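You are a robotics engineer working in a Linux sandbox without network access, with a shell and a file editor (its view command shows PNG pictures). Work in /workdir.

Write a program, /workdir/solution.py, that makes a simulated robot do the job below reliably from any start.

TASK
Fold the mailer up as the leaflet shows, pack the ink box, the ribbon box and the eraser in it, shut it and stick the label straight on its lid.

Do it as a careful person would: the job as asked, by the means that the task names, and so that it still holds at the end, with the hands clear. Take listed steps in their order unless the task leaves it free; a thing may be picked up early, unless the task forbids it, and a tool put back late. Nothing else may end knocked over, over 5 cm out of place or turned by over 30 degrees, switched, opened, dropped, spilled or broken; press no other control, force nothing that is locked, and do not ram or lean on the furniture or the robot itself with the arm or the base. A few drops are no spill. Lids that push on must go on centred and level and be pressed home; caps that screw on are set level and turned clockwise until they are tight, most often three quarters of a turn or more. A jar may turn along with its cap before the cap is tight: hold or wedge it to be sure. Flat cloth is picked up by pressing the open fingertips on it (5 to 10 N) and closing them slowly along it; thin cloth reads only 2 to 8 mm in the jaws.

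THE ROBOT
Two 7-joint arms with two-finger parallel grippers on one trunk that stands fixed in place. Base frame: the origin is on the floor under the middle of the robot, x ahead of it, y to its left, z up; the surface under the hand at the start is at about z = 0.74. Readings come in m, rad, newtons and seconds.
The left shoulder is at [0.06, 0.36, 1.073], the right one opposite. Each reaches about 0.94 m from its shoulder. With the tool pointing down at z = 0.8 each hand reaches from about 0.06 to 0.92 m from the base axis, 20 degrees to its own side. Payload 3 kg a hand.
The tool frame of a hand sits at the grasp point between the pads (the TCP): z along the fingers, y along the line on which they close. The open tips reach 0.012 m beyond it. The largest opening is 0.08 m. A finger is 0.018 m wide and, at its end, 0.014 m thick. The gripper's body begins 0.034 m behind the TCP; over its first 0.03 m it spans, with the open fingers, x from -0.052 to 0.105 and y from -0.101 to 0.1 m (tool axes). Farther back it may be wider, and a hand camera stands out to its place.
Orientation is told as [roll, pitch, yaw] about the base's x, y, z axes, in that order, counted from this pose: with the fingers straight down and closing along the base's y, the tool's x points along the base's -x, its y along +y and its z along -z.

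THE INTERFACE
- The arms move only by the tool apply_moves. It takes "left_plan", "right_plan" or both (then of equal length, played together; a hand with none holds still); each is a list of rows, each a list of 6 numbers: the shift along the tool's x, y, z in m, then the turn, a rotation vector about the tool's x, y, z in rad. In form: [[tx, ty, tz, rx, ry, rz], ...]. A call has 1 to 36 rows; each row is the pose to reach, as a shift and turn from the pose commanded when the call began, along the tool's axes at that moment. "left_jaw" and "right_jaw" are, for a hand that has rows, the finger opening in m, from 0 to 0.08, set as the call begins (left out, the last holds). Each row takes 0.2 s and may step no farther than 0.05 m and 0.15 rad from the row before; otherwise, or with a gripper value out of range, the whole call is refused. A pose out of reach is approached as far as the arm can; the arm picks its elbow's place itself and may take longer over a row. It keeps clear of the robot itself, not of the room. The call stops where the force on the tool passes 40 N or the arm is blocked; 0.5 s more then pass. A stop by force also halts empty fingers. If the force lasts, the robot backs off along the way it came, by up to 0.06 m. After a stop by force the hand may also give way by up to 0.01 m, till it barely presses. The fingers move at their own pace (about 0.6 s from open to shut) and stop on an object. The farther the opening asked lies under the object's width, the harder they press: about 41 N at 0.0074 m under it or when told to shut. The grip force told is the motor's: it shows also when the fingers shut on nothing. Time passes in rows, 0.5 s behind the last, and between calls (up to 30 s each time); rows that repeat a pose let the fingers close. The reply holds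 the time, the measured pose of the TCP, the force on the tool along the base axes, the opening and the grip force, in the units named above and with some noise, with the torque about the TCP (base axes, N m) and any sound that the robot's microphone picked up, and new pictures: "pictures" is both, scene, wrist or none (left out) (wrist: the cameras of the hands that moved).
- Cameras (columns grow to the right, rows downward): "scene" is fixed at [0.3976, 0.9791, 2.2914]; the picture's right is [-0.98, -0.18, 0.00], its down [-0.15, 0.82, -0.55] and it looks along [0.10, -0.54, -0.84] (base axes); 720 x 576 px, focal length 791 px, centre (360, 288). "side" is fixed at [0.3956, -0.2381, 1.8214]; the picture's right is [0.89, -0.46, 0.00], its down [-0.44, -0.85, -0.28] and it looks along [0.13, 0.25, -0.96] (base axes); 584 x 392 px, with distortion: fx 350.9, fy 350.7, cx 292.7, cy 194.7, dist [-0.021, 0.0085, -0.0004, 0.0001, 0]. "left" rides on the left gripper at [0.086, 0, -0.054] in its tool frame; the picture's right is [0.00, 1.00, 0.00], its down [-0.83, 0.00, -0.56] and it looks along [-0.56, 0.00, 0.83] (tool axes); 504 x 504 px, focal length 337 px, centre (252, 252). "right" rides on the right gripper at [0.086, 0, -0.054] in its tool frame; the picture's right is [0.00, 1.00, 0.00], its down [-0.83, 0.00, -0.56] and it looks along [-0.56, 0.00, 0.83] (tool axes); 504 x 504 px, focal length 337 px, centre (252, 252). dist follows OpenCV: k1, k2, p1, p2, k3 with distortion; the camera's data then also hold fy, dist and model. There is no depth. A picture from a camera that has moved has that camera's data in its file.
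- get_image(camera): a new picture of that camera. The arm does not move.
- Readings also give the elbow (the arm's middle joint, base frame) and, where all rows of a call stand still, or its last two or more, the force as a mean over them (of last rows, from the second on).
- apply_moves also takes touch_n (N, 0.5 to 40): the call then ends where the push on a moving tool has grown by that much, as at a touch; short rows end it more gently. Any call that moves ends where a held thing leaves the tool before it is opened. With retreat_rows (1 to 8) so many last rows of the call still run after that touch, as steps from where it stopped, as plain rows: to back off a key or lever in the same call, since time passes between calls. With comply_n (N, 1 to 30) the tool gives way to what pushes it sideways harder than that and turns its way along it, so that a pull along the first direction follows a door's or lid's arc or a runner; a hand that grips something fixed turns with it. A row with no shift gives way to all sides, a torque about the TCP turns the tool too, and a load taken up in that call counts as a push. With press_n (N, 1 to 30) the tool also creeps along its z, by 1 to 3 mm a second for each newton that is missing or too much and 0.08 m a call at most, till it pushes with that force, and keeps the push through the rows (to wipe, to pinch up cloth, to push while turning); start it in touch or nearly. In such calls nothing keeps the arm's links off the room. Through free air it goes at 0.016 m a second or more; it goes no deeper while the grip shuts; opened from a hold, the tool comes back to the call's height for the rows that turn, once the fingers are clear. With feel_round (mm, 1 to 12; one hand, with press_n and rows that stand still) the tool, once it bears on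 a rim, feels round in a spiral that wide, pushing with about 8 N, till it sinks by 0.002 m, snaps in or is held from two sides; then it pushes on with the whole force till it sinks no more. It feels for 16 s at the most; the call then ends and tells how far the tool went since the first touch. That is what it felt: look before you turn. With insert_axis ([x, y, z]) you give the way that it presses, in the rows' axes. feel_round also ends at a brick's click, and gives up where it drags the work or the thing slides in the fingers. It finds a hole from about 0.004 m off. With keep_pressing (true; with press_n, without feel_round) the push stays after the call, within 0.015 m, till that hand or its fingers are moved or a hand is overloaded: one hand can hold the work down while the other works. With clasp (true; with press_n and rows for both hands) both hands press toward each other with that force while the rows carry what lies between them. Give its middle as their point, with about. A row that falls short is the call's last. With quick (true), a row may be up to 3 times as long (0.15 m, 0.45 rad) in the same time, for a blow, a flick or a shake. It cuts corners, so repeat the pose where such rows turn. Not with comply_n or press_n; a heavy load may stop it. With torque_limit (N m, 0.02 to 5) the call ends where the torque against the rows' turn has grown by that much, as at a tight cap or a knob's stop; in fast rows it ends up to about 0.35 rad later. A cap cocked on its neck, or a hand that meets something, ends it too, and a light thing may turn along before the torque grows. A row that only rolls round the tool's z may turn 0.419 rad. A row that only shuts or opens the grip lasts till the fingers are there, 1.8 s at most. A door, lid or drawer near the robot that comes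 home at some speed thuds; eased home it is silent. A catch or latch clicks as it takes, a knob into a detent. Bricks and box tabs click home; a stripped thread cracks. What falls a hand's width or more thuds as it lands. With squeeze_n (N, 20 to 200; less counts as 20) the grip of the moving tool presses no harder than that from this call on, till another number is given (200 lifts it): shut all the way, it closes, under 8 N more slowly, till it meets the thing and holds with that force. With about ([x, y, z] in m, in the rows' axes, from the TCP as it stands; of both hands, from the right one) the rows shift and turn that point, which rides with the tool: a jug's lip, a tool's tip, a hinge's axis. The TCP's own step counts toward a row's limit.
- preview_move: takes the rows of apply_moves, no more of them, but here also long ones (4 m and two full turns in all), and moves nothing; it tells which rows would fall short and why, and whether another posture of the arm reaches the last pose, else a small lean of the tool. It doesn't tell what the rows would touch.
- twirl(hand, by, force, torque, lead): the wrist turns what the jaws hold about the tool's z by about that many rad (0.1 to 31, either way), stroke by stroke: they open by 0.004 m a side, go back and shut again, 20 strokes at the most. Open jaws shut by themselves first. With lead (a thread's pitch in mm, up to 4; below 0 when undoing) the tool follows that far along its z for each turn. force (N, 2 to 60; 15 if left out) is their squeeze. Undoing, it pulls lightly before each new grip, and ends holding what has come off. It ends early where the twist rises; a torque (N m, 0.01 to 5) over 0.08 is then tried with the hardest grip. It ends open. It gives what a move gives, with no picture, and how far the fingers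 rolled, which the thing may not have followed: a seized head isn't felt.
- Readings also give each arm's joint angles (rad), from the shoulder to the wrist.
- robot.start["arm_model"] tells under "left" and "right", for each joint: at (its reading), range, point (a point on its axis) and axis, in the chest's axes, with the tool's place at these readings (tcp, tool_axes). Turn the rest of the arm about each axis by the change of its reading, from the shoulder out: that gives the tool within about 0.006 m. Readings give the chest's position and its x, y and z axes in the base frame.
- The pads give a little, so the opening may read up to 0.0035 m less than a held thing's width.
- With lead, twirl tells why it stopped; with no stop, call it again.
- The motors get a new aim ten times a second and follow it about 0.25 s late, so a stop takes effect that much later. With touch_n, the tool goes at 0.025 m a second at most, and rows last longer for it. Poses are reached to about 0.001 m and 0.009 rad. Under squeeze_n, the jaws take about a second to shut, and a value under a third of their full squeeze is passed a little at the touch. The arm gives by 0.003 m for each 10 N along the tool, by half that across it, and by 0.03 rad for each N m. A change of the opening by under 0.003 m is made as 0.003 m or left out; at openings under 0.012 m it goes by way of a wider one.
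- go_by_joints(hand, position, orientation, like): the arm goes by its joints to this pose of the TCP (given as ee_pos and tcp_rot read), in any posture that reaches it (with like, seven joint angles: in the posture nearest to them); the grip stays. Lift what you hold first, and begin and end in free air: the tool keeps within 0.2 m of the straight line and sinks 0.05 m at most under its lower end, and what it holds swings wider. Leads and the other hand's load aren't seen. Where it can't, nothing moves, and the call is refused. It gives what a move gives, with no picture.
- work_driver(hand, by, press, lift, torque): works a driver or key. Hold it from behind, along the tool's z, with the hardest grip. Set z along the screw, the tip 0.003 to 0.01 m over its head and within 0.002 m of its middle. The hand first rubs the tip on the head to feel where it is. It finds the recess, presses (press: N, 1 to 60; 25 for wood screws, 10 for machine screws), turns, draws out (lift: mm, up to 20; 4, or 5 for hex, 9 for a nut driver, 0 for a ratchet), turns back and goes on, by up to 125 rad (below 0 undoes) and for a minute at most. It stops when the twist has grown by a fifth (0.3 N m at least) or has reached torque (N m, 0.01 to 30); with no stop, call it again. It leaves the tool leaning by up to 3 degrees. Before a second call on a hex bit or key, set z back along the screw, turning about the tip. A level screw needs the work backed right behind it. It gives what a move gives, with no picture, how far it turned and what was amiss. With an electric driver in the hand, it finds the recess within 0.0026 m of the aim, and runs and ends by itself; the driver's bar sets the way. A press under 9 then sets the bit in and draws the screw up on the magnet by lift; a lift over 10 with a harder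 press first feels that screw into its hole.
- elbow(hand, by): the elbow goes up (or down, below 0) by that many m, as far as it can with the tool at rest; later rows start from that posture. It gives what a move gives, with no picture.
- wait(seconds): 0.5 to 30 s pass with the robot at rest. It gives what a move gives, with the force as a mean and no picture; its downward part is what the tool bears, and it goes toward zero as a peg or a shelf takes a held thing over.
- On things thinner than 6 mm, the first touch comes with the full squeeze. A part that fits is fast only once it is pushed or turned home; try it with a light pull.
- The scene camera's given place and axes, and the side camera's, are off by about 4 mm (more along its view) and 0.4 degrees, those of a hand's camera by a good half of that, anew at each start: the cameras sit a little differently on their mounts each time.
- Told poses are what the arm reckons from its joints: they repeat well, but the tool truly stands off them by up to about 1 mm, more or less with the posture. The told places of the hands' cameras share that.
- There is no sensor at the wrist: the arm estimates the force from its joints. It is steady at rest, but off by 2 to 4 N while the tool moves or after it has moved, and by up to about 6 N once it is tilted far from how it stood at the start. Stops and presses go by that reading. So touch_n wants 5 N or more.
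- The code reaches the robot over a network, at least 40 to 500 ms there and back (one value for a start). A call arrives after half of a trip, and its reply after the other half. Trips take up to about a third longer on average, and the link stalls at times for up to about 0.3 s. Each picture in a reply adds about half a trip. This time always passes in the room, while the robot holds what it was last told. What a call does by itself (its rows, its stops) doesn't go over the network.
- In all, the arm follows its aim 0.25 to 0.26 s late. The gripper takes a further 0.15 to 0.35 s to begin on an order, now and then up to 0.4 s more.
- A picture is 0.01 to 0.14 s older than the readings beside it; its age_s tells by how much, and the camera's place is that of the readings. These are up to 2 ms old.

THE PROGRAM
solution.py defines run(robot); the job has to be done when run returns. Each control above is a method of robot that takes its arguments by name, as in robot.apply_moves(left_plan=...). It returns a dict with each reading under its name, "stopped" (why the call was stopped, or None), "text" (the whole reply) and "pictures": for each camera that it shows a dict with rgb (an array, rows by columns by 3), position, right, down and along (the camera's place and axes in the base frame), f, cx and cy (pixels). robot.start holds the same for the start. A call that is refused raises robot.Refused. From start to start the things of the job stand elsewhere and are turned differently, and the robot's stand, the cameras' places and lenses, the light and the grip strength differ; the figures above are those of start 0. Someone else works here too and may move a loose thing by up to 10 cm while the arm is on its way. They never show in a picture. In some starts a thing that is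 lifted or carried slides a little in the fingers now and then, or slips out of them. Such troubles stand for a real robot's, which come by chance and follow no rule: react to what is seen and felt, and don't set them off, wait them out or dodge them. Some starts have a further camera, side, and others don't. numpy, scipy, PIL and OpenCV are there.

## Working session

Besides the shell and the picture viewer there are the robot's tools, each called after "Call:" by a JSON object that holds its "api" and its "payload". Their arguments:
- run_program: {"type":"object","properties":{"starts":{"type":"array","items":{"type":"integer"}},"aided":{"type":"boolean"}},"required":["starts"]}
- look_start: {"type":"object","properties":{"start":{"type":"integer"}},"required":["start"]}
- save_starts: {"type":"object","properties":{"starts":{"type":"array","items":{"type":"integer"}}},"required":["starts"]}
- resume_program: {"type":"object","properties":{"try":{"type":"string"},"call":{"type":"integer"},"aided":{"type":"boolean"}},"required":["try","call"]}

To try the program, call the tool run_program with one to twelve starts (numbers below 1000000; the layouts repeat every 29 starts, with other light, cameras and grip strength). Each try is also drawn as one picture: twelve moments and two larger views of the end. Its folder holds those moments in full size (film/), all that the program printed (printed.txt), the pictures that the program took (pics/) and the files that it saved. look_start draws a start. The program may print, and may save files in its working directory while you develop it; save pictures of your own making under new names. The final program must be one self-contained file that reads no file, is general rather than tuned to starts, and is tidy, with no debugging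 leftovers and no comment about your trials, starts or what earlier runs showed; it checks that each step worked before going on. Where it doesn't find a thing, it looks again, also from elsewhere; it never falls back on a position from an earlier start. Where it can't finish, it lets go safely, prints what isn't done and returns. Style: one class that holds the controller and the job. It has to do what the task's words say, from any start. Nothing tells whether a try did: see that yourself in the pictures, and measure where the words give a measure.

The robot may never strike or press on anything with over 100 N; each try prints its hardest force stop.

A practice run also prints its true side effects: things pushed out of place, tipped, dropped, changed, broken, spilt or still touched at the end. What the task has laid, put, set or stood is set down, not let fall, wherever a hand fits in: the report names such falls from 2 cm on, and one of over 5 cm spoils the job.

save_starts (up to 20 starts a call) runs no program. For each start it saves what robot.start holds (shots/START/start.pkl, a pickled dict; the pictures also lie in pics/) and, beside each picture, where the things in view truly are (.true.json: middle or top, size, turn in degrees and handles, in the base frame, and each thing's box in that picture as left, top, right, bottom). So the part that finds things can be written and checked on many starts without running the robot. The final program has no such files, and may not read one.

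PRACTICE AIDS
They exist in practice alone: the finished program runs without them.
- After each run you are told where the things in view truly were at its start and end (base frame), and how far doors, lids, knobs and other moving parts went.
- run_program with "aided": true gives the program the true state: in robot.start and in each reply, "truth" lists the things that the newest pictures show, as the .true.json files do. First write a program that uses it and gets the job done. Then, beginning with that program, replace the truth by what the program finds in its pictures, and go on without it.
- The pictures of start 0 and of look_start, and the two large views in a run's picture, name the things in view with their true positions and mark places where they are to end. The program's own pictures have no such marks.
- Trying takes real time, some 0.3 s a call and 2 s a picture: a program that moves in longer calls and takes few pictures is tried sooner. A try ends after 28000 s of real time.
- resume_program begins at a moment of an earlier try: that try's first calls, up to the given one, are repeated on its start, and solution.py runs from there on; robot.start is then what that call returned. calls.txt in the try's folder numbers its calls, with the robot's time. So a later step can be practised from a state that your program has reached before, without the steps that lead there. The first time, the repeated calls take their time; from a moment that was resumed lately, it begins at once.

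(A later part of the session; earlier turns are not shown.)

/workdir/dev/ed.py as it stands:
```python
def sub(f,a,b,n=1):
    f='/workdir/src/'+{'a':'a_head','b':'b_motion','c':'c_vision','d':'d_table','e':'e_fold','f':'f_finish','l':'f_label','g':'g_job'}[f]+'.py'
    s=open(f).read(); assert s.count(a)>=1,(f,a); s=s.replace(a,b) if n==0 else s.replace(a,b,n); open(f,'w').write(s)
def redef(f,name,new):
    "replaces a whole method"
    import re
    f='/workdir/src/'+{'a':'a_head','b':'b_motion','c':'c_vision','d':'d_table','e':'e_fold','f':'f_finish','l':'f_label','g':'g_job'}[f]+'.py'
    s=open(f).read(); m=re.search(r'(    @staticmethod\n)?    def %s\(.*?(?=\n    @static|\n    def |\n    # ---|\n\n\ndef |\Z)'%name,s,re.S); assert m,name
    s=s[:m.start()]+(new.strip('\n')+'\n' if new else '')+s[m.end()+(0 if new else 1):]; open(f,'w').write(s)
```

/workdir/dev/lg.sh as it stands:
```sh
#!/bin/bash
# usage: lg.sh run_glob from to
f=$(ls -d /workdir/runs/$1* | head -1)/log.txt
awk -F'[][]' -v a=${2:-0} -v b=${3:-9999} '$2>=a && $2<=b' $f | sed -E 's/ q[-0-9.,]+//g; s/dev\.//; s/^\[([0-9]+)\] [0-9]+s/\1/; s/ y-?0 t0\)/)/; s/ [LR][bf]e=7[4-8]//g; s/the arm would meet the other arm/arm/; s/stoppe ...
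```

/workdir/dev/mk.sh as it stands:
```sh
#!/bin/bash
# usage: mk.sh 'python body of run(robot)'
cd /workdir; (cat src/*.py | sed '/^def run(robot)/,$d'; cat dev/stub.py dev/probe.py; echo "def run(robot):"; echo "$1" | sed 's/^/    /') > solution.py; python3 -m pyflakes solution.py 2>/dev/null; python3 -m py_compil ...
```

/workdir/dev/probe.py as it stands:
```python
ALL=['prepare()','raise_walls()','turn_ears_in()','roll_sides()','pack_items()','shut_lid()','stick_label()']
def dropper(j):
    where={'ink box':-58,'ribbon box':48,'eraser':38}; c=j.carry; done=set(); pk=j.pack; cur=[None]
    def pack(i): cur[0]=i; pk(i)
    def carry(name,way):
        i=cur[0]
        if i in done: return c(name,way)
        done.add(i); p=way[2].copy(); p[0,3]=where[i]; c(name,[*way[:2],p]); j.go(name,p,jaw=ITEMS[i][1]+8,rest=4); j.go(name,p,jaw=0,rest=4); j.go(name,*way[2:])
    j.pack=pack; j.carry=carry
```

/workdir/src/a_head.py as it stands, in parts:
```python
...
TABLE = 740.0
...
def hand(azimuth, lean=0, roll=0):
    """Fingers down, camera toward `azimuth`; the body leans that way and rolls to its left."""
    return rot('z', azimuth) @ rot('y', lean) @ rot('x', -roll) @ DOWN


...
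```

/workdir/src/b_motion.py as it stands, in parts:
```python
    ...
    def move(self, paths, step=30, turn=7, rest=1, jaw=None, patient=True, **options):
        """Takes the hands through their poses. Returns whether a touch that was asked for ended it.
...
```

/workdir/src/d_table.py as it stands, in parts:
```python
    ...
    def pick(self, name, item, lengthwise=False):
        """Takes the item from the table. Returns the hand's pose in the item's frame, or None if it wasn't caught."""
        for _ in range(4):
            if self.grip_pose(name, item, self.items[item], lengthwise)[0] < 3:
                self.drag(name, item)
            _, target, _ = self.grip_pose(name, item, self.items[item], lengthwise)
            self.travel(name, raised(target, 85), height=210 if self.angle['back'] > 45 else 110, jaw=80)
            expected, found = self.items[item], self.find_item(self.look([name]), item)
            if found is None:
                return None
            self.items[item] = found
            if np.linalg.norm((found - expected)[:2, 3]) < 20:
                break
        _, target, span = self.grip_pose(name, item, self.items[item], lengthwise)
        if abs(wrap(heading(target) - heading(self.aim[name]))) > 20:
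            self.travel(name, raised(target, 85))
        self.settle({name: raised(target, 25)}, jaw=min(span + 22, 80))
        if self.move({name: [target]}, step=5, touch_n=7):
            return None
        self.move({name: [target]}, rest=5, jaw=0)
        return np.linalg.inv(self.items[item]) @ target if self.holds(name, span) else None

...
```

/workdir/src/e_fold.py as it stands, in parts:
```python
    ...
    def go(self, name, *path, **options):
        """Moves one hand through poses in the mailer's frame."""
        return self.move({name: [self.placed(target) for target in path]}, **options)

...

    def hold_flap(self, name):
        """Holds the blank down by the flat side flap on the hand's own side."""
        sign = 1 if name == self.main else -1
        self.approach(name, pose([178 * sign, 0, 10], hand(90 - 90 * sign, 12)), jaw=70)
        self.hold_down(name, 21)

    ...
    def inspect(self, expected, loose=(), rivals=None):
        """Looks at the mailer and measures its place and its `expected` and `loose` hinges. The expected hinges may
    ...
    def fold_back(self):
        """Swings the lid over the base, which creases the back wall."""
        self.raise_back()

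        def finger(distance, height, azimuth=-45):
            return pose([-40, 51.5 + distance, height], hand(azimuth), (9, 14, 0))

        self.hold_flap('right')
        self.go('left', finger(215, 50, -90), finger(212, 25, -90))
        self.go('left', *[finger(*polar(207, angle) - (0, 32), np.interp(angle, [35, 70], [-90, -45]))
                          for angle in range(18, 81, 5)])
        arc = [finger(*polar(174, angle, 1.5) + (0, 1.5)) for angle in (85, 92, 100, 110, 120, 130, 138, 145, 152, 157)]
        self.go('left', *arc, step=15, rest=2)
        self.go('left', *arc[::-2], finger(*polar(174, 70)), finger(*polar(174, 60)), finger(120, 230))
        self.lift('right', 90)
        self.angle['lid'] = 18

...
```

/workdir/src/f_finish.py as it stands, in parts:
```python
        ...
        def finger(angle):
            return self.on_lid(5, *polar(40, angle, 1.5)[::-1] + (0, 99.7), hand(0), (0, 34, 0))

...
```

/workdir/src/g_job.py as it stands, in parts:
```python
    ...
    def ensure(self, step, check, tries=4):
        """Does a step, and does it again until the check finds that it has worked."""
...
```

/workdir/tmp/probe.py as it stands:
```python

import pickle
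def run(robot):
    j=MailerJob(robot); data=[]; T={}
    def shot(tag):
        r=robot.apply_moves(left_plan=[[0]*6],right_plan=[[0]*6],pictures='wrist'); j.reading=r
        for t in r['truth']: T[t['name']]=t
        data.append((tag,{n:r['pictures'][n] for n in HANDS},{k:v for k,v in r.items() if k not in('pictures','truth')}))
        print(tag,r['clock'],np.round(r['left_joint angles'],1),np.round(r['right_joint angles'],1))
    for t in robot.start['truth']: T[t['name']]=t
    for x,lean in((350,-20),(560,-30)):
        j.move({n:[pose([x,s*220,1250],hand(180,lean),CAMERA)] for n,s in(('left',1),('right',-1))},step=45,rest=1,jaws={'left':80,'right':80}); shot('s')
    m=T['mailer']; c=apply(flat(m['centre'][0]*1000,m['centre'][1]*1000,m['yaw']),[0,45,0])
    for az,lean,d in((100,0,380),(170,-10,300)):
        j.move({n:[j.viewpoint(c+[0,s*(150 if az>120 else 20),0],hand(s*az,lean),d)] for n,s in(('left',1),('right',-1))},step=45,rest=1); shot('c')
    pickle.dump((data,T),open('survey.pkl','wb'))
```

```bash
cd /workdir/dev; python3 - <<'E'
from ed import *
sub('e','''    def hold_flap(self, name):''','''    def hold_flap(self, name, lean=3):''')
sub('e',"hand(90 - 90 * sign, 12)), jaw=70)","hand(90 - 90 * sign, lean)), jaw=70)")
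sub('e','''        self.hold_flap('right')
        self.go('left', finger(215''','''        self.hold_flap('right', 12)
        self.go('left', finger(215''')
E
cd ..; dev/mk.sh 'dev(robot,["ensure(j.crease_front, lambda: j.inspect({\"front\": 86}, [\"back\",\"lid\",\"tuck\", \"left front ear\", \"right front ear\"]) < 7)"]+ALL[2:],resume=("108_start5",164),check=True)'; for r in 6 9 11 15 22 12; do echo == $r; grep -n "MOVED\|STOP\|recover" runs/108_start$r/log.txt | grep -v "as was asked" | sed 's/ [A-Za-z]*=-\?[0-9]*//g' | cut -c1-250 | grep -v "slide_blank\|park\b" | head -14; done
```

```text
== 6
326:[325] 679s latch.palm L(-89.2,-19.9,16.9) F(2,2,1) o15.9 q0.0,0.0,0.3 M(-1,-1,1 y1 t0) STOP stopped in row 6 (left hand): the held thing left the tool; the commanded pose is now the measured one
355:[354] 731s pack.carry L(-249.5,-0.5,32.7) F(-1,0,-1) o43.2 q0.0,-0.0,0.2 M(-0,-3,1 y-0 t0) MOVED ink box [-196.   42.   26.] 3
356:[355] 734s pack.carry L(-27.4,3.3,44.8) F(1,0,0) o43.2 q-0.2,-0.3,0.5 M(-0,-3,1 y-0 t0) MOVED ink box [   1. -222.   12.] 0
357:[356] 737s attempt.pack L(-39.8,3.3,15.7) F(1,-0,2) o43.2 q-0.2,-0.3,0.4 M(-0,-2,2 y-0 t1) MOVED ink box [  0.  12. -30.] 0
370:[369] 757s pick.settle L(-265.9,102.0,31.2) F(-1,2,1) o62.1 q0.1,-0.1,0.4 M(1,-2,1 y1 t0) MOVED ribbon box [ 22. -82.   0.] 3
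373:[372] 763s recover.let_go L(-265.9,102.3,6.3) F(0,0,0) o20.0 q0.1,-0.1,0.4 M(1,-2,1 y1 t0)
374:[373] 765s recover.let_go L(-265.4,102.2,75.5) F(-0,1,0) o20.0 q0.1,-0.1,0.5 M(1,-2,1 y1 t0)
398:[397] 809s pack.carry L(-250.7,-0.0,32.0) F(-0,-0,-1) o38.3 q-0.1,0.2,0.2 M(1,-3,1 y1 t0) MOVED ribbon box [-116.   60.   25.] 85
400:[399] 814s pack.carry L(28.9,-9.6,45.8) F(-0,2,-0) o38.3 q0.1,0.6,0.3 M(1,-3,1 y1 t0) MOVED ribbon box [ -13. -278.   13.] 0
401:[400] 817s attempt.pack L(40.8,-9.2,16.5) F(1,2,-0) o38.3 q0.1,0.6,0.2 M(1,-3,1 y1 t0) MOVED ribbon box [  0. -13. -29.] 0
418:[417] 847s pack.carry R(250.3,1.4,92.2) F(2,1,-1) o27.8 q0.2,-0.1,0.5 M(1,-3,1 y1 t0) MOVED eraser [100. 308.  86.] -32
419:[418] 850s pack.carry R(2.0,5.1,53.5) F(2,-1,-1) o27.8 q0.2,-0.2,0.7 M(1,-3,1 y1 t0) MOVED eraser [  6. 248. -38.] 0
420:[419] 852s attempt.pack R(2.3,4.9,23.2) F(3,-0,-2) o27.8 q0.2,-0.2,0.7 M(1,-3,1 y1 t0) MOVED eraser [  0.   0. -30.] 0
421:[420] 854s pack.let_go R(2.3,5.0,23.2) F(3,-0,-2) o35.9 q0.2,-0.2,0.7 M(1,-3,1 y1 t0) MOVED eraser [  0.   0. -15.] 0
== 9
271:[270] 574s latch.palm R(70.7,-19.3,17.3) F(-0,-3,0) o15.3 q-0.1,0.2,0.5 M(-17,-2,2 y1 t0) STOP stopped in row 5 (right hand): the held thing left the tool; the commanded pose is now the measured one
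352:[351] 746s pack.carry L(-250.2,-0.1,32.1) F(0,0,-0) o43.2 q-0.2,0.3,0.2 M(0,-2,1 y0 t0) MOVED ink box [ 50. -74.  26.] 68
353:[352] 749s pack.carry L(-28.6,2.7,45.8) F(1,-0,-1) o43.2 q-0.4,0.0,0.5 M(0,-2,1 y0 t0) MOVED ink box [   2. -222.   13.] 0
354:[353] 752s attempt.pack L(-40.2,2.7,15.9) F(-1,-2,0) o43.2 q-0.4,0.1,0.5 M(0,-2,2 y-1 t0) MOVED ink box [  0.  12. -30.] 0
369:[368] 781s pack.carry L(-251.0,0.0,31.6) F(1,-1,-1) o38.7 q-0.1,0.1,0.2 M(-0,-0,1 y-0 t0) MOVED ribbon box [-198.   47.   25.] 76
370:[369] 784s pack.carry L(28.3,1.9,43.6) F(1,-1,-1) o38.7 q0.3,0.2,0.2 M(-0,-0,1 y-0 t0) MOVED ribbon box [  -1. -279.   12.] 0
371:[370] 787s attempt.pack L(41.1,1.6,13.8) F(1,-1,-1) o38.7 q0.3,0.2,0.2 M(-0,-0,1 y1 t0) MOVED ribbon box [  0. -13. -30.] 0
384:[383] 809s pick.settle R(387.8,-81.5,30.9) F(-1,-0,1) o51.9 q-0.0,0.1,0.1 M(-0,-0,1 y0 t0) MOVED eraser [35. 69.  0.] -1
387:[386] 816s recover.let_go R(388.1,-80.9,5.9) F(-2,-1,1) o20.1 q-0.0,0.0,-0.0 M(-0,-0,1 y0 t0)
388:[387] 818s recover.let_go R(387.9,-81.2,75.9) F(-2,-1,-1) o20.1 q-0.1,-0.0,0.2 M(-0,-0,1 y0 t0)
413:[412] 863s pack.carry R(249.6,0.1,32.7) F(-0,-1,-1) o28.5 q-0.1,0.1,0.3 M(0,-1,1 y0 t0) MOVED eraser [59. 70. 26.] -43
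414:[413] 866s pack.carry R(1.4,-8.7,51.7) F(-1,-1,-0) o28.5 q-0.0,0.0,0.5 M(0,-1,1 y0 t0) MOVED eraser [ -7. 249.  19.] 0
415:[414] 869s attempt.pack R(1.5,-8.6,21.8) F(-2,-1,1) o28.5 q-0.0,0.1,0.5 M(0,-1,1 y0 t0) MOVED eraser [  0.   0. -30.] -1
455:[454] 948s fold_lid_flaps.pinch_wing R(81.6,50.8,102.6) F(5,3,2) o44.1 q0.8,0.7,0.8 M(-6,-6,2 y-4 t0) MOVED ribbon box [-13.   7.   0.] -5
== 11
297:[296] 652s latch.palm R(72.3,-20.7,18.7) F(2,-2,-1) o10.7 q-0.1,0.2,0.5 M(-17,-2,2 y1 t0) STOP stopped in row 5 (right hand): the held thing left the tool; the commanded pose is now the measured one
351:[350] 777s latch.palm L(-89.3,-20.2,16.9) F(2,-2,1) o16.2 q-0.0,0.2,0.4 M(-1,1,2 y0 t0) STOP stopped in row 6 (left hand): the held thing left the tool; the commanded pose is now the measured one
381:[380] 835s pack.carry L(-250.1,0.5,32.0) F(0,0,-1) o43.2 q-0.0,0.1,0.2 M(1,-2,1 y0 t0) MOVED ink box [ 62. -71.  26.] 30
382:[381] 838s pack.carry L(-27.7,4.4,45.4) F(1,-0,1) o43.2 q-0.2,-0.2,0.6 M(1,-2,1 y0 t0) MOVED ink box [   3. -223.   13.] 0
383:[382] 840s attempt.pack L(-39.8,3.9,15.5) F(1,-0,1) o43.2 q-0.2,-0.2,0.5 M(1,-2,2 y0 t1) MOVED ink box [ -1.  12. -30.] 0
398:[397] 868s pack.carry L(-249.9,0.5,32.8) F(1,-1,1) o38.9 q0.1,-0.1,0.2 M(-1,-0,1 y-0 t0) MOVED ribbon box [-90. -33.  26.] -18
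399:[398] 871s pack.carry L(29.3,4.3,47.0) F(1,1,1) o38.6 q0.4,0.0,0.3 M(-1,-0,1 y-0 t0) MOVED ribbon box [   3. -280.   11.] 0
400:[399] 874s attempt.pack L(42.4,4.8,16.7) F(2,1,1) o38.6 q0.3,0.0,0.2 M(-1,-0,1 y-0 t0) MOVED ribbon box [  1. -13. -31.] 0
412:[411] 894s pick.settle R(336.1,-15.4,30.6) F(0,-1,-0) o51.6 q0.1,-0.2,0.2 M(-1,-0,1 y-0 t0) MOVED eraser [ 62. -69.   0.] 9
415:[414] 900s recover.let_go R(336.4,-14.2,6.6) F(0,-2,2) o20.0 q0.1,-0.2,0.1 M(-1,-0,1 y-0 t0)
416:[415] 902s recover.let_go R(336.1,-15.0,76.2) F(1,-1,-1) o20.0 q0.2,-0.1,0.3 M(-1,-0,1 y-0 t0)
441:[440] 947s pack.carry R(250.4,1.1,31.5) F(-1,-1,0) o28.4 q-0.1,0.1,0.3 M(0,1,1 y-0 t0) MOVED eraser [-47. 155.  25.] -24
442:[441] 950s pack.carry R(1.7,4.0,48.9) F(2,1,-0) o28.4 q-0.0,0.0,0.5 M(0,1,1 y-0 t0) MOVED eraser [  3. 249.  17.] 0
484:[483] 1038s fold_lid_flaps.pinch_wing R(81.5,51.0,103.3) F(1,2,2) o43.8 q0.8,0.6,0.9 M(-5,-6,1 y-4 t0) MOVED ribbon box [-13.   7.   0.] -6
== 15
305:[304] 635s latch.palm R(70.0,-20.0,18.2) F(1,-1,2) o16.2 q-0.1,0.2,0.5 M(-18,-4,1 y2 t0) STOP stopped in row 6 (right hand): the held thing left the tool; the commanded pose is now the measured one
362:[361] 759s latch.palm L(-88.3,-20.0,17.6) F(4,-1,1) o15.8 q-0.0,0.2,0.4 M(-1,1,2 y-0 t0) STOP stopped in row 5 (left hand): the held thing left the tool; the commanded pose is now the measured one
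389:[388] 808s pack.carry L(-250.0,0.7,32.0) F(1,-1,1) o43.0 q-0.0,0.0,0.2 M(-1,-2,1 y-0 t0) MOVED ink box [ 22. -73.  26.] 22
390:[389] 810s pack.carry L(-86.4,4.0,82.1) F(-2,-1,1) o9.8 q-0.2,-0.2,0.6 M(-1,-2,1 y-0 t0) MOVED ink box [  5. -99. -26.] 1 STOP stopped in row 7 (left hand): the held thing left the tool; the commanded pose is now the measured one
392:[391] 814s recover.let_go L(-28.1,3.3,45.0) F(1,-2,2) o20.0 q-0.1,-0.2,0.6 M(-1,-2,1 y-0 t0)
393:[392] 816s recover.let_go L(-28.1,3.6,115.0) F(2,-2,1) o20.0 q-0.1,-0.2,0.7 M(-1,-2,1 y-0 t0)
405:[404] 841s pick.drag L(-248.9,5.4,22.7) F(5,-0,9) o0.0 q0.2,0.9,0.3 M(-1,-2,1 y-0 t0) MOVED ink box [  1. 110.   0.] 0
413:[412] 854s pack.carry L(-250.3,-0.2,32.1) F(0,-0,1) o43.0 q-0.0,0.0,0.2 M(-1,-2,1 y-0 t0) MOVED ink box [ -5. -10.  26.] 0
414:[413] 857s pack.carry L(-27.7,2.1,45.2) F(1,-1,2) o43.0 q-0.1,-0.2,0.6 M(-1,-2,1 y-0 t0) MOVED ink box [   3. -224.   13.] 0
415:[414] 860s attempt.pack L(-40.0,1.6,15.3) F(1,-1,3) o43.0 q-0.1,-0.2,0.5 M(-1,-2,1 y-0 t0) MOVED ink box [ -1.  13. -30.] 0
430:[429] 889s pack.carry L(-249.8,0.1,30.8) F(1,-2,0) o38.4 q-0.1,0.2,0.2 M(-1,-2,1 y-0 t0) MOVED ribbon box [-131.   -4.   25.] 104
432:[431] 893s pack.carry L(29.6,2.6,44.4) F(1,-0,1) o38.4 q0.1,0.3,0.3 M(-1,-2,1 y-0 t0) MOVED ribbon box [   3. -279.   12.] 1
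433:[432] 896s attempt.pack L(42.5,3.1,14.4) F(-1,-1,2) o38.4 q0.1,0.3,0.2 M(0,-1,2 y1 t0) MOVED ribbon box [  0. -13. -30.] 0
448:[447] 923s recover.let_go R(322.2,55.4,9.1) F(2,-1,-2) o71.5 q0.0,-0.1,0.3 M(-1,-1,1 y0 t0)
== 22
266:[265] 574s fold_side.palm R(67.8,-16.9,15.2) F(6,-1,18) o45.7 q-0.0,0.2,0.4 M(-15,-2,1 y2 t0) MOVED mailer [-3. 14. -1.] 1
267:[266] 576s latch.palm R(68.1,-18.7,16.4) F(2,2,5) o23.8 q-0.0,0.2,0.4 M(-16,-3,1 y2 t0) STOP stopped in row 8 (right hand): the held thing left the tool; the commanded pose is now the measured one
269:[268] 581s latch.palm R(70.9,-20.4,17.5) F(-1,-1,3) o15.6 q-0.0,0.2,0.4 M(-19,-3,1 y1 t0) STOP stopped in row 6 (right hand): the held thing left the tool; the commanded pose is now the measured one
351:[350] 753s pack.carry L(-250.1,-0.0,32.7) F(-2,1,-1) o43.0 q-0.2,0.3,0.2 M(1,-3,1 y-0 t0) MOVED ink box [  6. -72.  26.] 93
352:[351] 756s pack.carry L(-27.9,2.7,44.7) F(1,0,-1) o43.0 q-0.4,0.0,0.5 M(1,-3,1 y-0 t0) MOVED ink box [   7. -222.   12.] 0
353:[352] 758s attempt.pack L(-39.8,3.1,15.4) F(-1,2,3) o43.0 q-0.4,0.0,0.5 M(1,-2,2 y-0 t1) MOVED ink box [  0.  12. -29.] 0
368:[367] 786s pack.carry L(-249.6,-0.0,31.4) F(1,-0,0) o38.5 q0.0,-0.0,0.1 M(0,-2,1 y1 t0) MOVED ribbon box [-145.    3.   25.] 16
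369:[368] 789s pack.carry L(29.3,3.1,44.7) F(-2,0,1) o38.5 q0.4,0.1,0.2 M(0,-2,1 y1 t0) MOVED ribbon box [  10. -278.   13.] 0
370:[369] 791s attempt.pack L(42.3,2.9,14.6) F(-3,-0,1) o38.5 q0.3,0.0,0.1 M(0,-1,1 y1 t0) MOVED ribbon box [  0. -13. -30.] 0
383:[382] 815s pick.drag R(300.7,-164.4,22.1) F(-1,2,-0) o0.0 q0.4,-0.2,0.4 M(0,-1,1 y0 t0) MOVED eraser [14.  8.  0.] -1 STOP stopped in row 6 (right hand): the force on the tool passed its limit at 40 N (the readings are from after the
384:[383] 816s pick.drag R(300.0,-163.4,22.2) F(-1,1,0) o0.0 q0.4,-0.2,0.5 M(0,-1,1 y0 t0) STOP stopped in row 2 (right hand): the force on the tool passed its limit at 40 N (the readings are from after the
385:[384] 818s recover.let_go R(300.1,-163.4,22.5) F(-0,-0,2) o19.9 q0.4,-0.2,0.5 M(0,-1,1 y0 t0)
386:[385] 819s recover.let_go R(299.1,-163.2,92.3) F(-2,0,-3) o19.9 q0.4,0.1,0.7 M(0,-1,1 y0 t0)
409:[408] 858s pick.drag R(297.2,-142.8,23.1) F(1,-1,7) o9.6 q0.2,-0.2,0.5 M(0,-0,1 y0 t0) STOP stopped in row 6 (right hand): the force on the tool passed its limit at 40 N (the readings are from after the
== 12
145:[144] 276s attempt.fold_front R(55.1,-115.1,31.6) F(1,1,-0) o4.4 q0.3,-0.4,0.4 M(-0,1,1 y0 t0) STOP stopped in row 9 (left hand): the force on the tool passed its limit at 40 N (the readings are from after the 
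307:[306] 649s fold_side.palm R(66.9,-16.9,15.3) F(5,1,19) o45.6 q-0.1,0.2,0.5 M(-16,-4,1 y4 t0) MOVED mailer [-3. 14. -1.] 2
309:[308] 653s latch.palm R(71.2,-19.5,18.0) F(-2,-1,2) o16.3 q-0.1,0.2,0.5 M(-17,-6,1 y3 t0) STOP stopped in row 5 (right hand): the held thing left the tool; the commanded pose is now the measured one
367:[366] 782s latch.palm L(-88.2,-20.1,17.2) F(2,-0,1) o15.8 q-0.0,0.2,0.3 M(-0,1,1 y1 t0) STOP stopped in row 5 (left hand): the held thing left the tool; the commanded pose is now the measured one
394:[393] 832s pack.carry L(-249.5,-0.0,31.8) F(0,-0,0) o43.2 q-0.0,0.0,0.2 M(-0,-3,1 y1 t0) MOVED ink box [ 24. -75.  25.] 20
395:[394] 835s pack.carry L(-27.4,1.9,44.8) F(1,0,-0) o43.2 q-0.2,-0.2,0.5 M(-0,-3,1 y1 t0) MOVED ink box [   7. -222.   13.] 0
396:[395] 838s attempt.pack L(-39.8,2.5,15.5) F(-0,-0,1) o43.2 q-0.2,-0.2,0.4 M(-0,-3,3 y1 t1) MOVED ink box [  0.  12. -29.] 0
411:[410] 864s pack.carry L(-250.3,0.1,31.9) F(0,0,-1) o38.4 q0.1,-0.2,0.2 M(0,-1,1 y-0 t0) MOVED ribbon box [-89. -36.  25.] -36
412:[411] 868s pack.carry L(29.3,3.3,44.9) F(1,1,-2) o38.4 q0.5,-0.1,0.2 M(0,-1,1 y-0 t0) MOVED ribbon box [  14. -279.   13.] 0
413:[412] 870s attempt.pack L(41.7,3.4,14.7) F(0,0,-1) o38.4 q0.4,-0.1,0.1 M(0,0,1 y1 t0) MOVED ribbon box [  0. -12. -30.] 0
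430:[429] 900s pack.carry R(249.7,-0.7,32.4) F(-0,1,-1) o28.1 q0.3,-0.4,0.3 M(-0,-1,1 y0 t0) MOVED eraser [83. 86. 26.] 22
431:[430] 902s pack.carry R(63.5,3.0,80.4) F(0,1,-1) o0.0 q0.4,-0.3,0.6 M(-0,-1,1 y0 t0) MOVED eraser [ -4. 129. -26.] 0 STOP stopped in row 7 (right hand): the held thing left the tool; the commanded pose is now the measured one
433:[432] 907s recover.let_go R(1.8,3.1,51.4) F(0,1,-0) o20.1 q0.4,-0.4,0.6 M(-0,-1,1 y0 t0)
434:[433] 908s recover.let_go R(1.6,3.0,120.9) F(-1,1,-0) o20.1 q0.4,-0.3,0.7 M(-0,-1,1 y0 t0)
```

Call:
{"api": "resume_program", "payload": {"try": "108_start5", "call": 164, "aided": true}}

```text
start 5: the program crashed; ended at 379 s after 27 calls; force stops 0; side effects: none; picture: runs/109_start5/film.png
truly, at the start (base frame, m): mailer middle [0.343, 0.099, 0.741], turned -89.0 degrees; ink box middle [0.6, 0.305, 0.749], turned 147.0 degrees; mailer inside top [0.347, 0.099, 0.743], turned -89.0 degrees; ribbon box middle [0.447, 0.388, 0.748], turned -24.0 degrees; eraser middle [0.38, -0.286, 0.748], turned -8.0 degrees; label middle [0.559, -0.169, 0.799], turned -73.0 degrees; label feeder middle [0.595, -0.158, 0.775], turned -73.0 degrees; leaflet middle [0.782, 0.029, 0.873], turned -88.0 degrees; mailer right lid wing middle [0.503, -0.001, 0.741], turned to 0.0 degrees (shut 90.0, open 0.0); mailer left lid wing middle [0.501, 0.204, 0.741], turned to 0.0 degrees (shut 90.0, open 0.0); mailer left back ear middle [0.42, 0.213, 0.741], turned to 0.0 degrees (shut 90.0, open 0.0); mailer right back ear middle [0.423, -0.012, 0.741], turned to 0.0 degrees (shut 90.0, open 0.0); mailer left inner wall middle [0.341, 0.284, 0.741], turned to -0.0 degrees (shut 90.0, open 0.0); mailer left wall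 top middle [0.341, 0.253, 0.741], turned to -0.0 degrees (shut 90.0, open 0.0); mailer left outer wall middle [0.342, 0.221, 0.741], turned to -0.0 degrees (shut 90.0, open 0.0); mailer right inner wall middle [0.345, -0.085, 0.741], turned to -0.0 degrees (shut 90.0, open 0.0)
truly, at the end (base frame, m): mailer middle [0.369, 0.15, 0.741], turned -90.0 degrees; ink box middle [0.619, 0.33, 0.749], turned 147.0 degrees; mailer inside top [0.373, 0.15, 0.743], turned -90.0 degrees; ribbon box middle [0.488, 0.431, 0.748], turned -24.0 degrees; eraser middle [0.38, -0.286, 0.748], turned -8.0 degrees; label middle [0.559, -0.169, 0.799], turned -73.0 degrees; mailer front wall middle [0.317, 0.15, 0.77], turned to 87.4 degrees (shut 90.0, open 0.0); mailer right inner wall middle [0.369, -0.035, 0.741], turned to 0.4 degrees (shut 90.0, open 0.0); mailer right wall top middle [0.369, -0.004, 0.742], turned to -0.5 degrees (shut 90.0, open 0.0); mailer right front ear middle [0.311, 0.039, 0.768], turned to -15.9 degrees (shut 90.0, open 0.0); mailer right outer wall middle [0.369, 0.028, 0.742], turned to 0.0 degrees (shut 90.0, open 0.0); mailer right back ear middle [0.438, 0.038, 0.763], turned to -0.6 degrees (shut 90.0, open 0.0); mailer right lid wing middle [0.472, 0.048, 0.834], turned to 0.0 degrees (shut 90.0, open 0.0); mailer left front ear middle [0.311, 0.262, 0.768], turned to -15.9 degrees (shut 90.0, open 0.0); mailer left outer wall middle [0.369, 0.272, 0.742], turned to 0.0 degrees (shut 90.0, open 0.0); mailer left wall top middle [0.369, 0.304, 0.742], turned to 0.0 degrees (shut 90.0, open 0.0)
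truly, parts that move: mailer right lid wing turns from 90 (shut) to 0 (open) degrees: 0 at the start, 0 to 0 on the way, 0 at the end; mailer left lid wing turns from 90 (shut) to 0 (open) degrees: 0 at the start, 0 to 0 on the way, 0 at the end; mailer left back ear turns from 90 (shut) to 0 (open) degrees: 0 at the start, -0.7 to 0.1 on the way, -0.7 at the end; mailer right back ear turns from 90 (shut) to 0 (open) degrees: 0 at the start, -0.7 to 0 on the way, -0.6 at the end; mailer left inner wall turns from 90 (shut) to 0 (open) degrees: -0 at the start, -0 to -0 on the way, -0 at the end; mailer left wall top turns from 90 (shut) to 0 (open) degrees: -0 at the start, -0 to -0 on the way, 0 at the end; mailer left outer wall turns from 90 (shut) to 0 (open) degrees: -0 at the start, -0 to 0.1 on the way, 0 at the end; mailer right inner wall turns from 90 (shut) to 0 (open) degrees: -0 at the start, -0.1 to 0.7 on the way, 0.4 at the end
Traceback (most recent call last):
  File "solution.py", line 1741, in run
    dev(robot,["ensure(j.crease_front, lambda: j.inspect({\"front\": 86}, [\"back\",\"lid\",\"tuck\", \"left front ear\", \"right front ear\"]) < 7)"]+ALL[2:],resume=("108_start5",164),check=True)
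    ~~~^^^^^^^^^^^^^^^^^^^^^^^^^^^^^^^^^^^^^^^^^^^^^^^^^^^^^^^^^^^^^^^^^^^^^^^^^^^^^^^^^^^^^^^^^^^^^^^^^^^^^^^^^^^^^^^^^^^^^^^^^^^^^^^^^^^^^^^^^^^^^^^^^^^^^^^^^^^^^^^^^^^^^^^^^^^^^^^^^^^^^^^^^^^^^
  File "solution.py", line 1728, in dev
    try: (st(j) if callable(st) else eval('j.'+st))
                                     ~~~~^^^^^^^^^
  File "<string>", line 1, in <module>
  File "solution.py", line 1724, in ensure
    def ensure(*a,**k): en(*a,**k); mark('ok')
                        ~~^^^^^^^^
  File "solution.py", line 1576, in ensure
    worked = self.attempt(check)
  File "solution.py", line 1584, in attempt
    return action()
  File "<string>", line 1, in <lambda>
NameError: name 'j' is not defined
```

```bash
cd /workdir; cat >> dev/probe.py <<'E'
def crease(j): j.ensure(j.crease_front, lambda: j.inspect({'front': 86}, ['back','lid','tuck','left front ear','right front ear']) < 7)
E
dev/mk.sh 'dev(robot,[crease]+ALL[2:],resume=("108_start5",164),check=True)'; dev/lg.sh 108_start22 376 425 200 | grep -v travel; grep -n "drag" runs/108_start12/log.txt | sed 's/ [A-Za-z]*=-\?[0-9]*//g'| cut -c1-200; dev/lg.sh 108_start15 440 450 200
```

```text
380 feel.nudge R(310.0,-182.3,22.1) F(-0,-0,-1) o0.0 M(0,-1,1) back=89 front=90 Rbe=89 Rfe=89 Ri=91 Ro=90 Rr=88
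381 feel.nudge R(310.1,-182.2,21.4) F(1,-3,11) o0.0 M(0,-1,1) back=89 front=90 Rbe=89 Rfe=89 Ri=91 Ro=90 Rr=88
382 pick.drag R(300.7,-164.4,22.1) F(-1,2,-0) o0.0 M(0,-1,1) back=89 front=90 Rbe=89 Rfe=89 Ri=91 Ro=90 Rr=88 MOVED eraser [14.  8.  0.] -1 STOP row 6 (right hand):  at 40 N (the readings are from aft
383 pick.drag R(300.0,-163.4,22.2) F(-1,1,0) o0.0 M(0,-1,1) back=89 front=90 Rbe=89 Rfe=89 Ri=91 Ro=90 Rr=88 STOP row 2 (right hand):  at 40 N (the readings are from after the
384 recover.let_go R(300.1,-163.4,22.5) F(-0,-0,2) o19.9 M(0,-1,1) back=89 front=90 Rbe=89 Rfe=89 Ri=91 Ro=90 Rr=88
385 recover.let_go R(299.1,-163.2,92.3) F(-2,0,-3) o19.9 M(0,-1,1) back=89 front=90 Rbe=89 Rfe=89 Ri=91 Ro=90 Rr=88
390 locate.look R(0.1,-6.9,209.1) F(-0,0,0) o79.8 M(0,-1,1) back=89 front=90 Li=91 Lr=88 lid=-27 Ri=91 Rr=88 tuck=-1
395 overview.look L(-234.4,6.9,410.7) F(-2,-1,0) o79.5 R(326.1,-9.6,409.9) F(0,1,-0) o79.8 M(0,-0,1) Lbe=89 Lfe=89 Li=91 Lo=90 Lr=88 lid=-27 tuck=-1
400 overview.look L(-100.2,156.2,419.1) F(-1,-1,-0) o79.5 R(199.4,148.7,418.7) F(0,-1,-0) o79.8 M(0,-0,1) back=89 Lbe=89 Li=91 Lr=88 lid=-27 Rr=88 tuck=-1
405 feel.nudge R(307.4,-161.7,23.3) F(-0,2,-1) o0.0 M(0,-0,1) back=89 front=90 Rbe=89 Rfe=89 Ri=91 Ro=90 Rr=88
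406 feel.nudge R(307.5,-161.8,21.7) F(-2,1,5) o0.0 M(0,-0,1) back=89 front=90 Rbe=89 Rfe=89 Ri=91 Ro=90 Rr=88
407 feel.nudge R(307.5,-161.8,21.6) F(-2,0,8) o0.0 M(0,-0,1) back=89 front=90 Rbe=89 Rfe=89 Ri=91 Ro=90 Rr=88
408 pick.drag R(297.2,-142.8,23.1) F(1,-1,7) o9.6 M(0,-0,1) back=89 front=90 Rbe=89 Rfe=89 Ri=91 Ro=90 Rr=88 STOP row 6 (right hand):  at 40 N (the readings are from after the
409 pick.drag R(283.4,-118.6,21.4) F(2,-5,12) o0.0 M(0,-0,1) back=89 front=90 lid=-27 Rbe=89 Rfe=89 Ri=91 Ro=90 Rr=88 MOVED eraser [22. 11. -1.] 0
410 drag.lift R(282.7,-117.9,22.8) F(0,0,-1) o0.0 M(0,-0,1) back=89 front=90 lid=-27 Rbe=89 Rfe=89 Ri=91 Ro=90 Rr=88
411 lift.settle R(283.1,-118.4,90.3) F(-0,-0,0) o0.0 M(0,-0,1) back=89 front=90 lid=-27 Rbe=89 Rfe=89 Ri=91 Ro=90 Rr=88
414 pick.look R(276.1,-107.6,90.6) F(-0,0,-2) o79.5 M(0,-0,1) back=89 front=90 lid=-27 Rbe=89 Rfe=89 Ri=91 Ro=90 Rr=88
415 pick.settle R(281.0,-118.3,31.3) F(-1,-0,-1) o51.4 M(0,-0,1) back=89 front=90 lid=-27 Rbe=89 Rfe=89 Ri=91 Ro=90 Rr=88
416 pack.pick R(280.3,-117.6,5.7) F(1,2,-1) o51.4 M(0,-0,1) back=89 front=90 Rbe=89 Rfe=89 Ri=91 Ro=90 Rr=88
417 pack.pick R(280.2,-117.5,5.9) F(1,2,0) o28.1 M(0,-0,1) back=89 front=90 Rbe=89 Rfe=89 Ri=91 Ro=90 Rr=88
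418 pack.carry R(250.6,0.3,31.7) F(0,-1,-2) o28.1 M(0,-0,1) back=89 front=90 lid=-27 Rbe=89 Rfe=89 Ri=91 Ro=90 Rr=88 MOVED eraser [117.  34.  26.] -25
419 pack.carry R(1.7,4.4,51.2) F(0,0,-1) o28.1 M(0,-0,1) back=89 front=90 Li=91 Lo=90 Lr=88 lid=-27 Rbe=89 Ri=91 Ro=90 Rr=88 MOVED eraser [ -3. 249.  19.] 0
420 attempt.pack R(1.8,4.3,21.4) F(0,1,-1) o28.1 M(0,-0,1) back=89 front=90 Lbe=89 Li=91 Lo=90 Rbe=89 Rfe=89 Ri=91 Ro=90 Rr=88 MOVED eraser [ -1.   0. -30.] 0
421 pack.let_go R(1.9,4.2,21.3) F(0,1,-1) o36.2 M(-1,-0,1) back=89 front=90 Lbe=89 Li=91 Lo=90 Rbe=89 Rfe=89 Ri=91 Ro=90 Rr=88
422 pack.let_go R(2.6,4.6,91.0) F(-0,0,-1) o36.2 M(-1,-0,1) back=89 front=90 Li=91 Lr=88 lid=-27 Rbe=89 Rfe=89 Ri=91 Ro=90 Rr=88
425 locate.look R(0.4,-5.1,210.1) F(-1,0,-0) o79.5 M(-1,-0,1) back=89 front=90 Li=91 Lr=88 lid=-27 Ri=91 Rr=88 tuck=-1
439:[438] 916s drag.travel R(119.5,14.3,210.1) F(-1,-1,-1) o0.0 q0.4,-0.2,0.3 M(-1,-1,1 y0 t0)
440:[439] 918s drag.travel R(119.4,14.0,33.2) F(-1,0,-1) o0.0 q-0.1,-0.9,-0.1 M(-1,-1,1 y0 t0)
443:[442] 928s pick.drag R(169.9,-83.8,19.5) F(-1,-1,-0) o0.0 q-0.7,-0.8,-0.4 M(-1,-1,1 y0 t0) MOVED eraser [-44. -21.   0.] 1
444:[443] 929s drag.lift R(169.9,-83.6,22.6) F(-1,-2,-3) o0.0 q-0.7,-0.8,-0.4 M(-1,-1,1 y0 t0)
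448:[447] 935s drag.travel R(132.3,-33.8,210.2) F(-0,-1,-0) o0.0 q0.4,-0.1,0.3 M(-1,-1,1 y0 t0)
449:[448] 938s drag.travel R(132.7,-32.9,32.8) F(-1,0,-1) o0.0 q-0.4,-1.4,-0.2 M(-1,-1,1 y0 t0)
452:[451] 945s pick.drag R(155.6,-76.7,21.2) F(-0,4,4) o0.0 q-0.7,-0.8,-0.4 M(-1,-1,1 y0 t0) MOVED eraser [-31. -14.   0.] -1
453:[452] 946s drag.lift R(155.6,-77.2,23.6) F(-0,-1,-1) o0.0 q-0.7,-0.8,-0.4 M(-1,-1,1 y0 t0)
440 travel.straighten L(-379.3,-6.8,299.5) F(0,0,2) o80.0 M(-1,-1,1) Lbe=89 Lfe=89 Li=91 Lo=90 Lr=88 Rr=89 tuck=-1
441 withdraw.travel L(-380.4,-7.8,300.0) F(0,-1,1) o80.0 M(-1,-1,1) Lbe=89 Lfe=89 Li=91 Lo=90 Lr=88 Rr=89 tuck=-1
442 pick.travel R(325.5,56.0,210.4) F(2,1,0) o79.5 M(-1,-1,1) lid=-27 Rbe=89 Rfe=89 Ri=90 Ro=90 Rr=89 tuck=-1
443 pick.travel R(326.0,55.5,91.4) F(0,0,0) o79.5 M(-1,-1,1) back=89 lid=-27 Rbe=89 Rfe=89 Ri=90 Ro=90 Rr=89 tuck=-1
444 pick.look R(326.0,55.5,91.5) F(1,0,0) o79.5 M(-1,-1,1) back=89 lid=-27 Rbe=89 Rfe=89 Ri=90 Ro=90 Rr=89 tuck=-1
445 pick.settle R(320.5,55.6,31.0) F(1,-0,-3) o51.5 M(-1,-1,1) back=89 front=90 lid=-27 Rbe=89 Rfe=89 Ri=90 Ro=90 Rr=89
446 pack.pick R(322.2,55.3,9.1) F(2,-1,-2) o51.5 M(-1,-1,1) back=89 front=90 lid=-27 Rbe=89 Rfe=89 Ri=90 Ro=90 Rr=89 STOP row 7 (right hand): the force on the tool changed by as much as was asked; the
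447 recover.let_go R(322.2,55.4,9.1) F(2,-1,-2) o71.5 M(-1,-1,1) back=89 front=90 lid=-27 Rbe=89 Rfe=89 Ri=90 Ro=90 Rr=89
448 recover.let_go R(322.0,55.0,79.3) F(1,1,-2) o71.5 M(-1,-1,1) back=89 lid=-27 Rbe=89 Rfe=89 Ri=90 Ro=90 Rr=89 tuck=-1
449 withdraw.travel L(-380.4,-7.0,300.3) F(0,-1,1) o80.0 M(-1,-1,1) back=89 lid=-27 Rbe=89 Rfe=89 Ri=90 Ro=90 Rr=89 tuck=-1
450 locate.travel R(0.5,-6.9,209.7) F(3,1,-1) o79.5 M(-1,-1,1) back=89 front=90 Li=91 Lr=88 lid=-27 Ri=90 Rr=89 tuck=-1
```

Call:
{"api": "resume_program", "payload": {"try": "108_start5", "call": 164, "aided": true}}

```text
start 5: the program ran to its end; ended at 1305 s after 602 calls; force stops 0; side effects: none; picture: runs/110_start5/film.png
truly, at the start (base frame, m): mailer middle [0.343, 0.099, 0.741], turned -89.0 degrees; ink box middle [0.6, 0.305, 0.749], turned 147.0 degrees; mailer inside top [0.347, 0.099, 0.743], turned -89.0 degrees; ribbon box middle [0.447, 0.388, 0.748], turned -24.0 degrees; eraser middle [0.38, -0.286, 0.748], turned -8.0 degrees; label middle [0.559, -0.169, 0.799], turned -73.0 degrees; label feeder middle [0.595, -0.158, 0.775], turned -73.0 degrees; leaflet middle [0.782, 0.029, 0.873], turned -88.0 degrees; mailer right lid wing middle [0.503, -0.001, 0.741], turned to 0.0 degrees (shut 90.0, open 0.0); mailer left lid wing middle [0.501, 0.204, 0.741], turned to 0.0 degrees (shut 90.0, open 0.0); mailer left back ear middle [0.42, 0.213, 0.741], turned to 0.0 degrees (shut 90.0, open 0.0); mailer right back ear middle [0.423, -0.012, 0.741], turned to 0.0 degrees (shut 90.0, open 0.0); mailer left inner wall middle [0.341, 0.284, 0.741], turned to -0.0 degrees (shut 90.0, open 0.0); mailer left wall top middle [0.341, 0.253, 0.741], turned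 to -0.0 degrees (shut 90.0, open 0.0); mailer left outer wall middle [0.342, 0.221, 0.741], turned to -0.0 degrees (shut 90.0, open 0.0); mailer right inner wall middle [0.345, -0.085, 0.741], turned to -0.0 degrees (shut 90.0, open 0.0)
truly, at the end (base frame, m): mailer middle [0.386, 0.167, 0.741], turned -89.0 degrees; ink box middle [0.386, 0.208, 0.752], turned -178.0 degrees; mailer inside top [0.39, 0.167, 0.743], turned -89.0 degrees; ribbon box middle [0.386, 0.124, 0.751], turned 0.0 degrees; eraser middle [0.39, 0.164, 0.751], turned 1.0 degrees; label middle [0.386, 0.147, 0.798], turned -89.0 degrees; mailer lid middle [0.387, 0.167, 0.796], turned to 91.5 degrees (shut 90.0, open 0.0); mailer right wall top middle [0.388, 0.076, 0.799], turned to 86.5 degrees (shut 90.0, open 0.0); mailer right lid wing middle [0.389, 0.086, 0.776], turned to 93.7 degrees (shut 90.0, open 0.0); mailer left wall top middle [0.385, 0.257, 0.799], turned to 87.9 degrees (shut 90.0, open 0.0); mailer back wall middle [0.437, 0.167, 0.77], turned to 91.2 degrees (shut 90.0, open 0.0); mailer front wall middle [0.334, 0.166, 0.77], turned to 89.3 degrees (shut 90.0, open 0.0); mailer tuck flap middle [0.337, 0.166, 0.769], turned to 88.1 degrees (shut 90.0, open 0.0); mailer right inner wall middle [0.388, 0.08, 0.771], turned to 92.7 degrees (shut 90.0, open 0.0); mailer right outer wall middle [0.388, 0.073, 0.77], turned to 89.5 degrees (shut 90.0, open 0.0); mailer right front ear middle [0.358, 0.076, 0.769], turned to 89.4 degrees (shut 90.0, open 0.0)
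truly, parts that move: mailer right lid wing turns from 90 (shut) to 0 (open) degrees: 0 at the start, -0.1 to 172 on the way, 93.7 at the end; mailer left lid wing turns from 90 (shut) to 0 (open) degrees: 0 at the start, 0 to 172 on the way, 103.3 at the end; mailer left back ear turns from 90 (shut) to 0 (open) degrees: 0 at the start, -0.7 to 148.2 on the way, 89.4 at the end; mailer right back ear turns from 90 (shut) to 0 (open) degrees: 0 at the start, -0.7 to 145.3 on the way, 89.4 at the end; mailer left inner wall turns from 90 (shut) to 0 (open) degrees: -0 at the start, -0 to 154.5 on the way, 91.3 at the end; mailer left wall top turns from 90 (shut) to 0 (open) degrees: -0 at the start, -0.5 to 90.4 on the way, 87.9 at the end; mailer left outer wall turns from 90 (shut) to 0 (open) degrees: -0 at the start, -0 to 90.5 on the way, 89.5 at the end; mailer right inner wall turns from 90 (shut) to 0 (open) degrees: -0 at the start, -0 to 154.5 on the way, 92.7 at the end
trouble: the ribbon box was not caught
```

```bash
cd /workdir; grep "MARGIN" runs/110_start5/log.txt | sed 's/ [A-Za-z]*=-\?[0-9]*//g' | cut -c1-230; cd dev; python3 - <<'E'
from ed import *
sub('d','''        if self.move({name: [target]}, step=5, touch_n=7):
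            return None''','''        if self.move({name: [target]}, step=5, touch_n=7) and self.aim[name][2, 3] > TABLE + 12:
            return None''')
E
cd ..; dev/mk.sh 'dev(robot,["work()"])'
```

```text
[179] 362s attempt.crease_front L(-30.0,-39.6,41.7) F(-3,-2,2) o0.0 q1.9,1.8,1.3 M(-0,0,1 y-1 t0) MARGIN<24 row 21: the arm would meet the other arm/22
[260] 482s attempt.fold_ears R(72.3,-21.9,90.1) F(1,0,1) o70.0 q-0.8,0.6,0.6 M(-1,-1,2 y-0 t0) MARGIN<24 row 7: the arm would meet the other arm/9
[313] 559s fold_side.lift_outer R(104.3,-14.7,82.8) F(2,1,1) o2.5 q0.8,-0.4,1.0 M(-2,0,2 y-0 t0) MARGIN<12 row 18: the arm would meet the other arm/20
[317] 562s fold_side.lift_outer R(115.3,-14.9,84.4) F(0,1,1) o79.9 q0.9,-0.4,0.7 M(-2,0,2 y1 t0) MARGIN<24 row 1: the arm would meet the other arm/3
[436] 751s fold_side.let_go R(66.1,-51.6,88.1) F(1,0,2) o41.6 q0.2,-0.0,0.3 M(-1,1,1 y0 t0) MARGIN<12 row 2: the arm would meet the other arm/5
```

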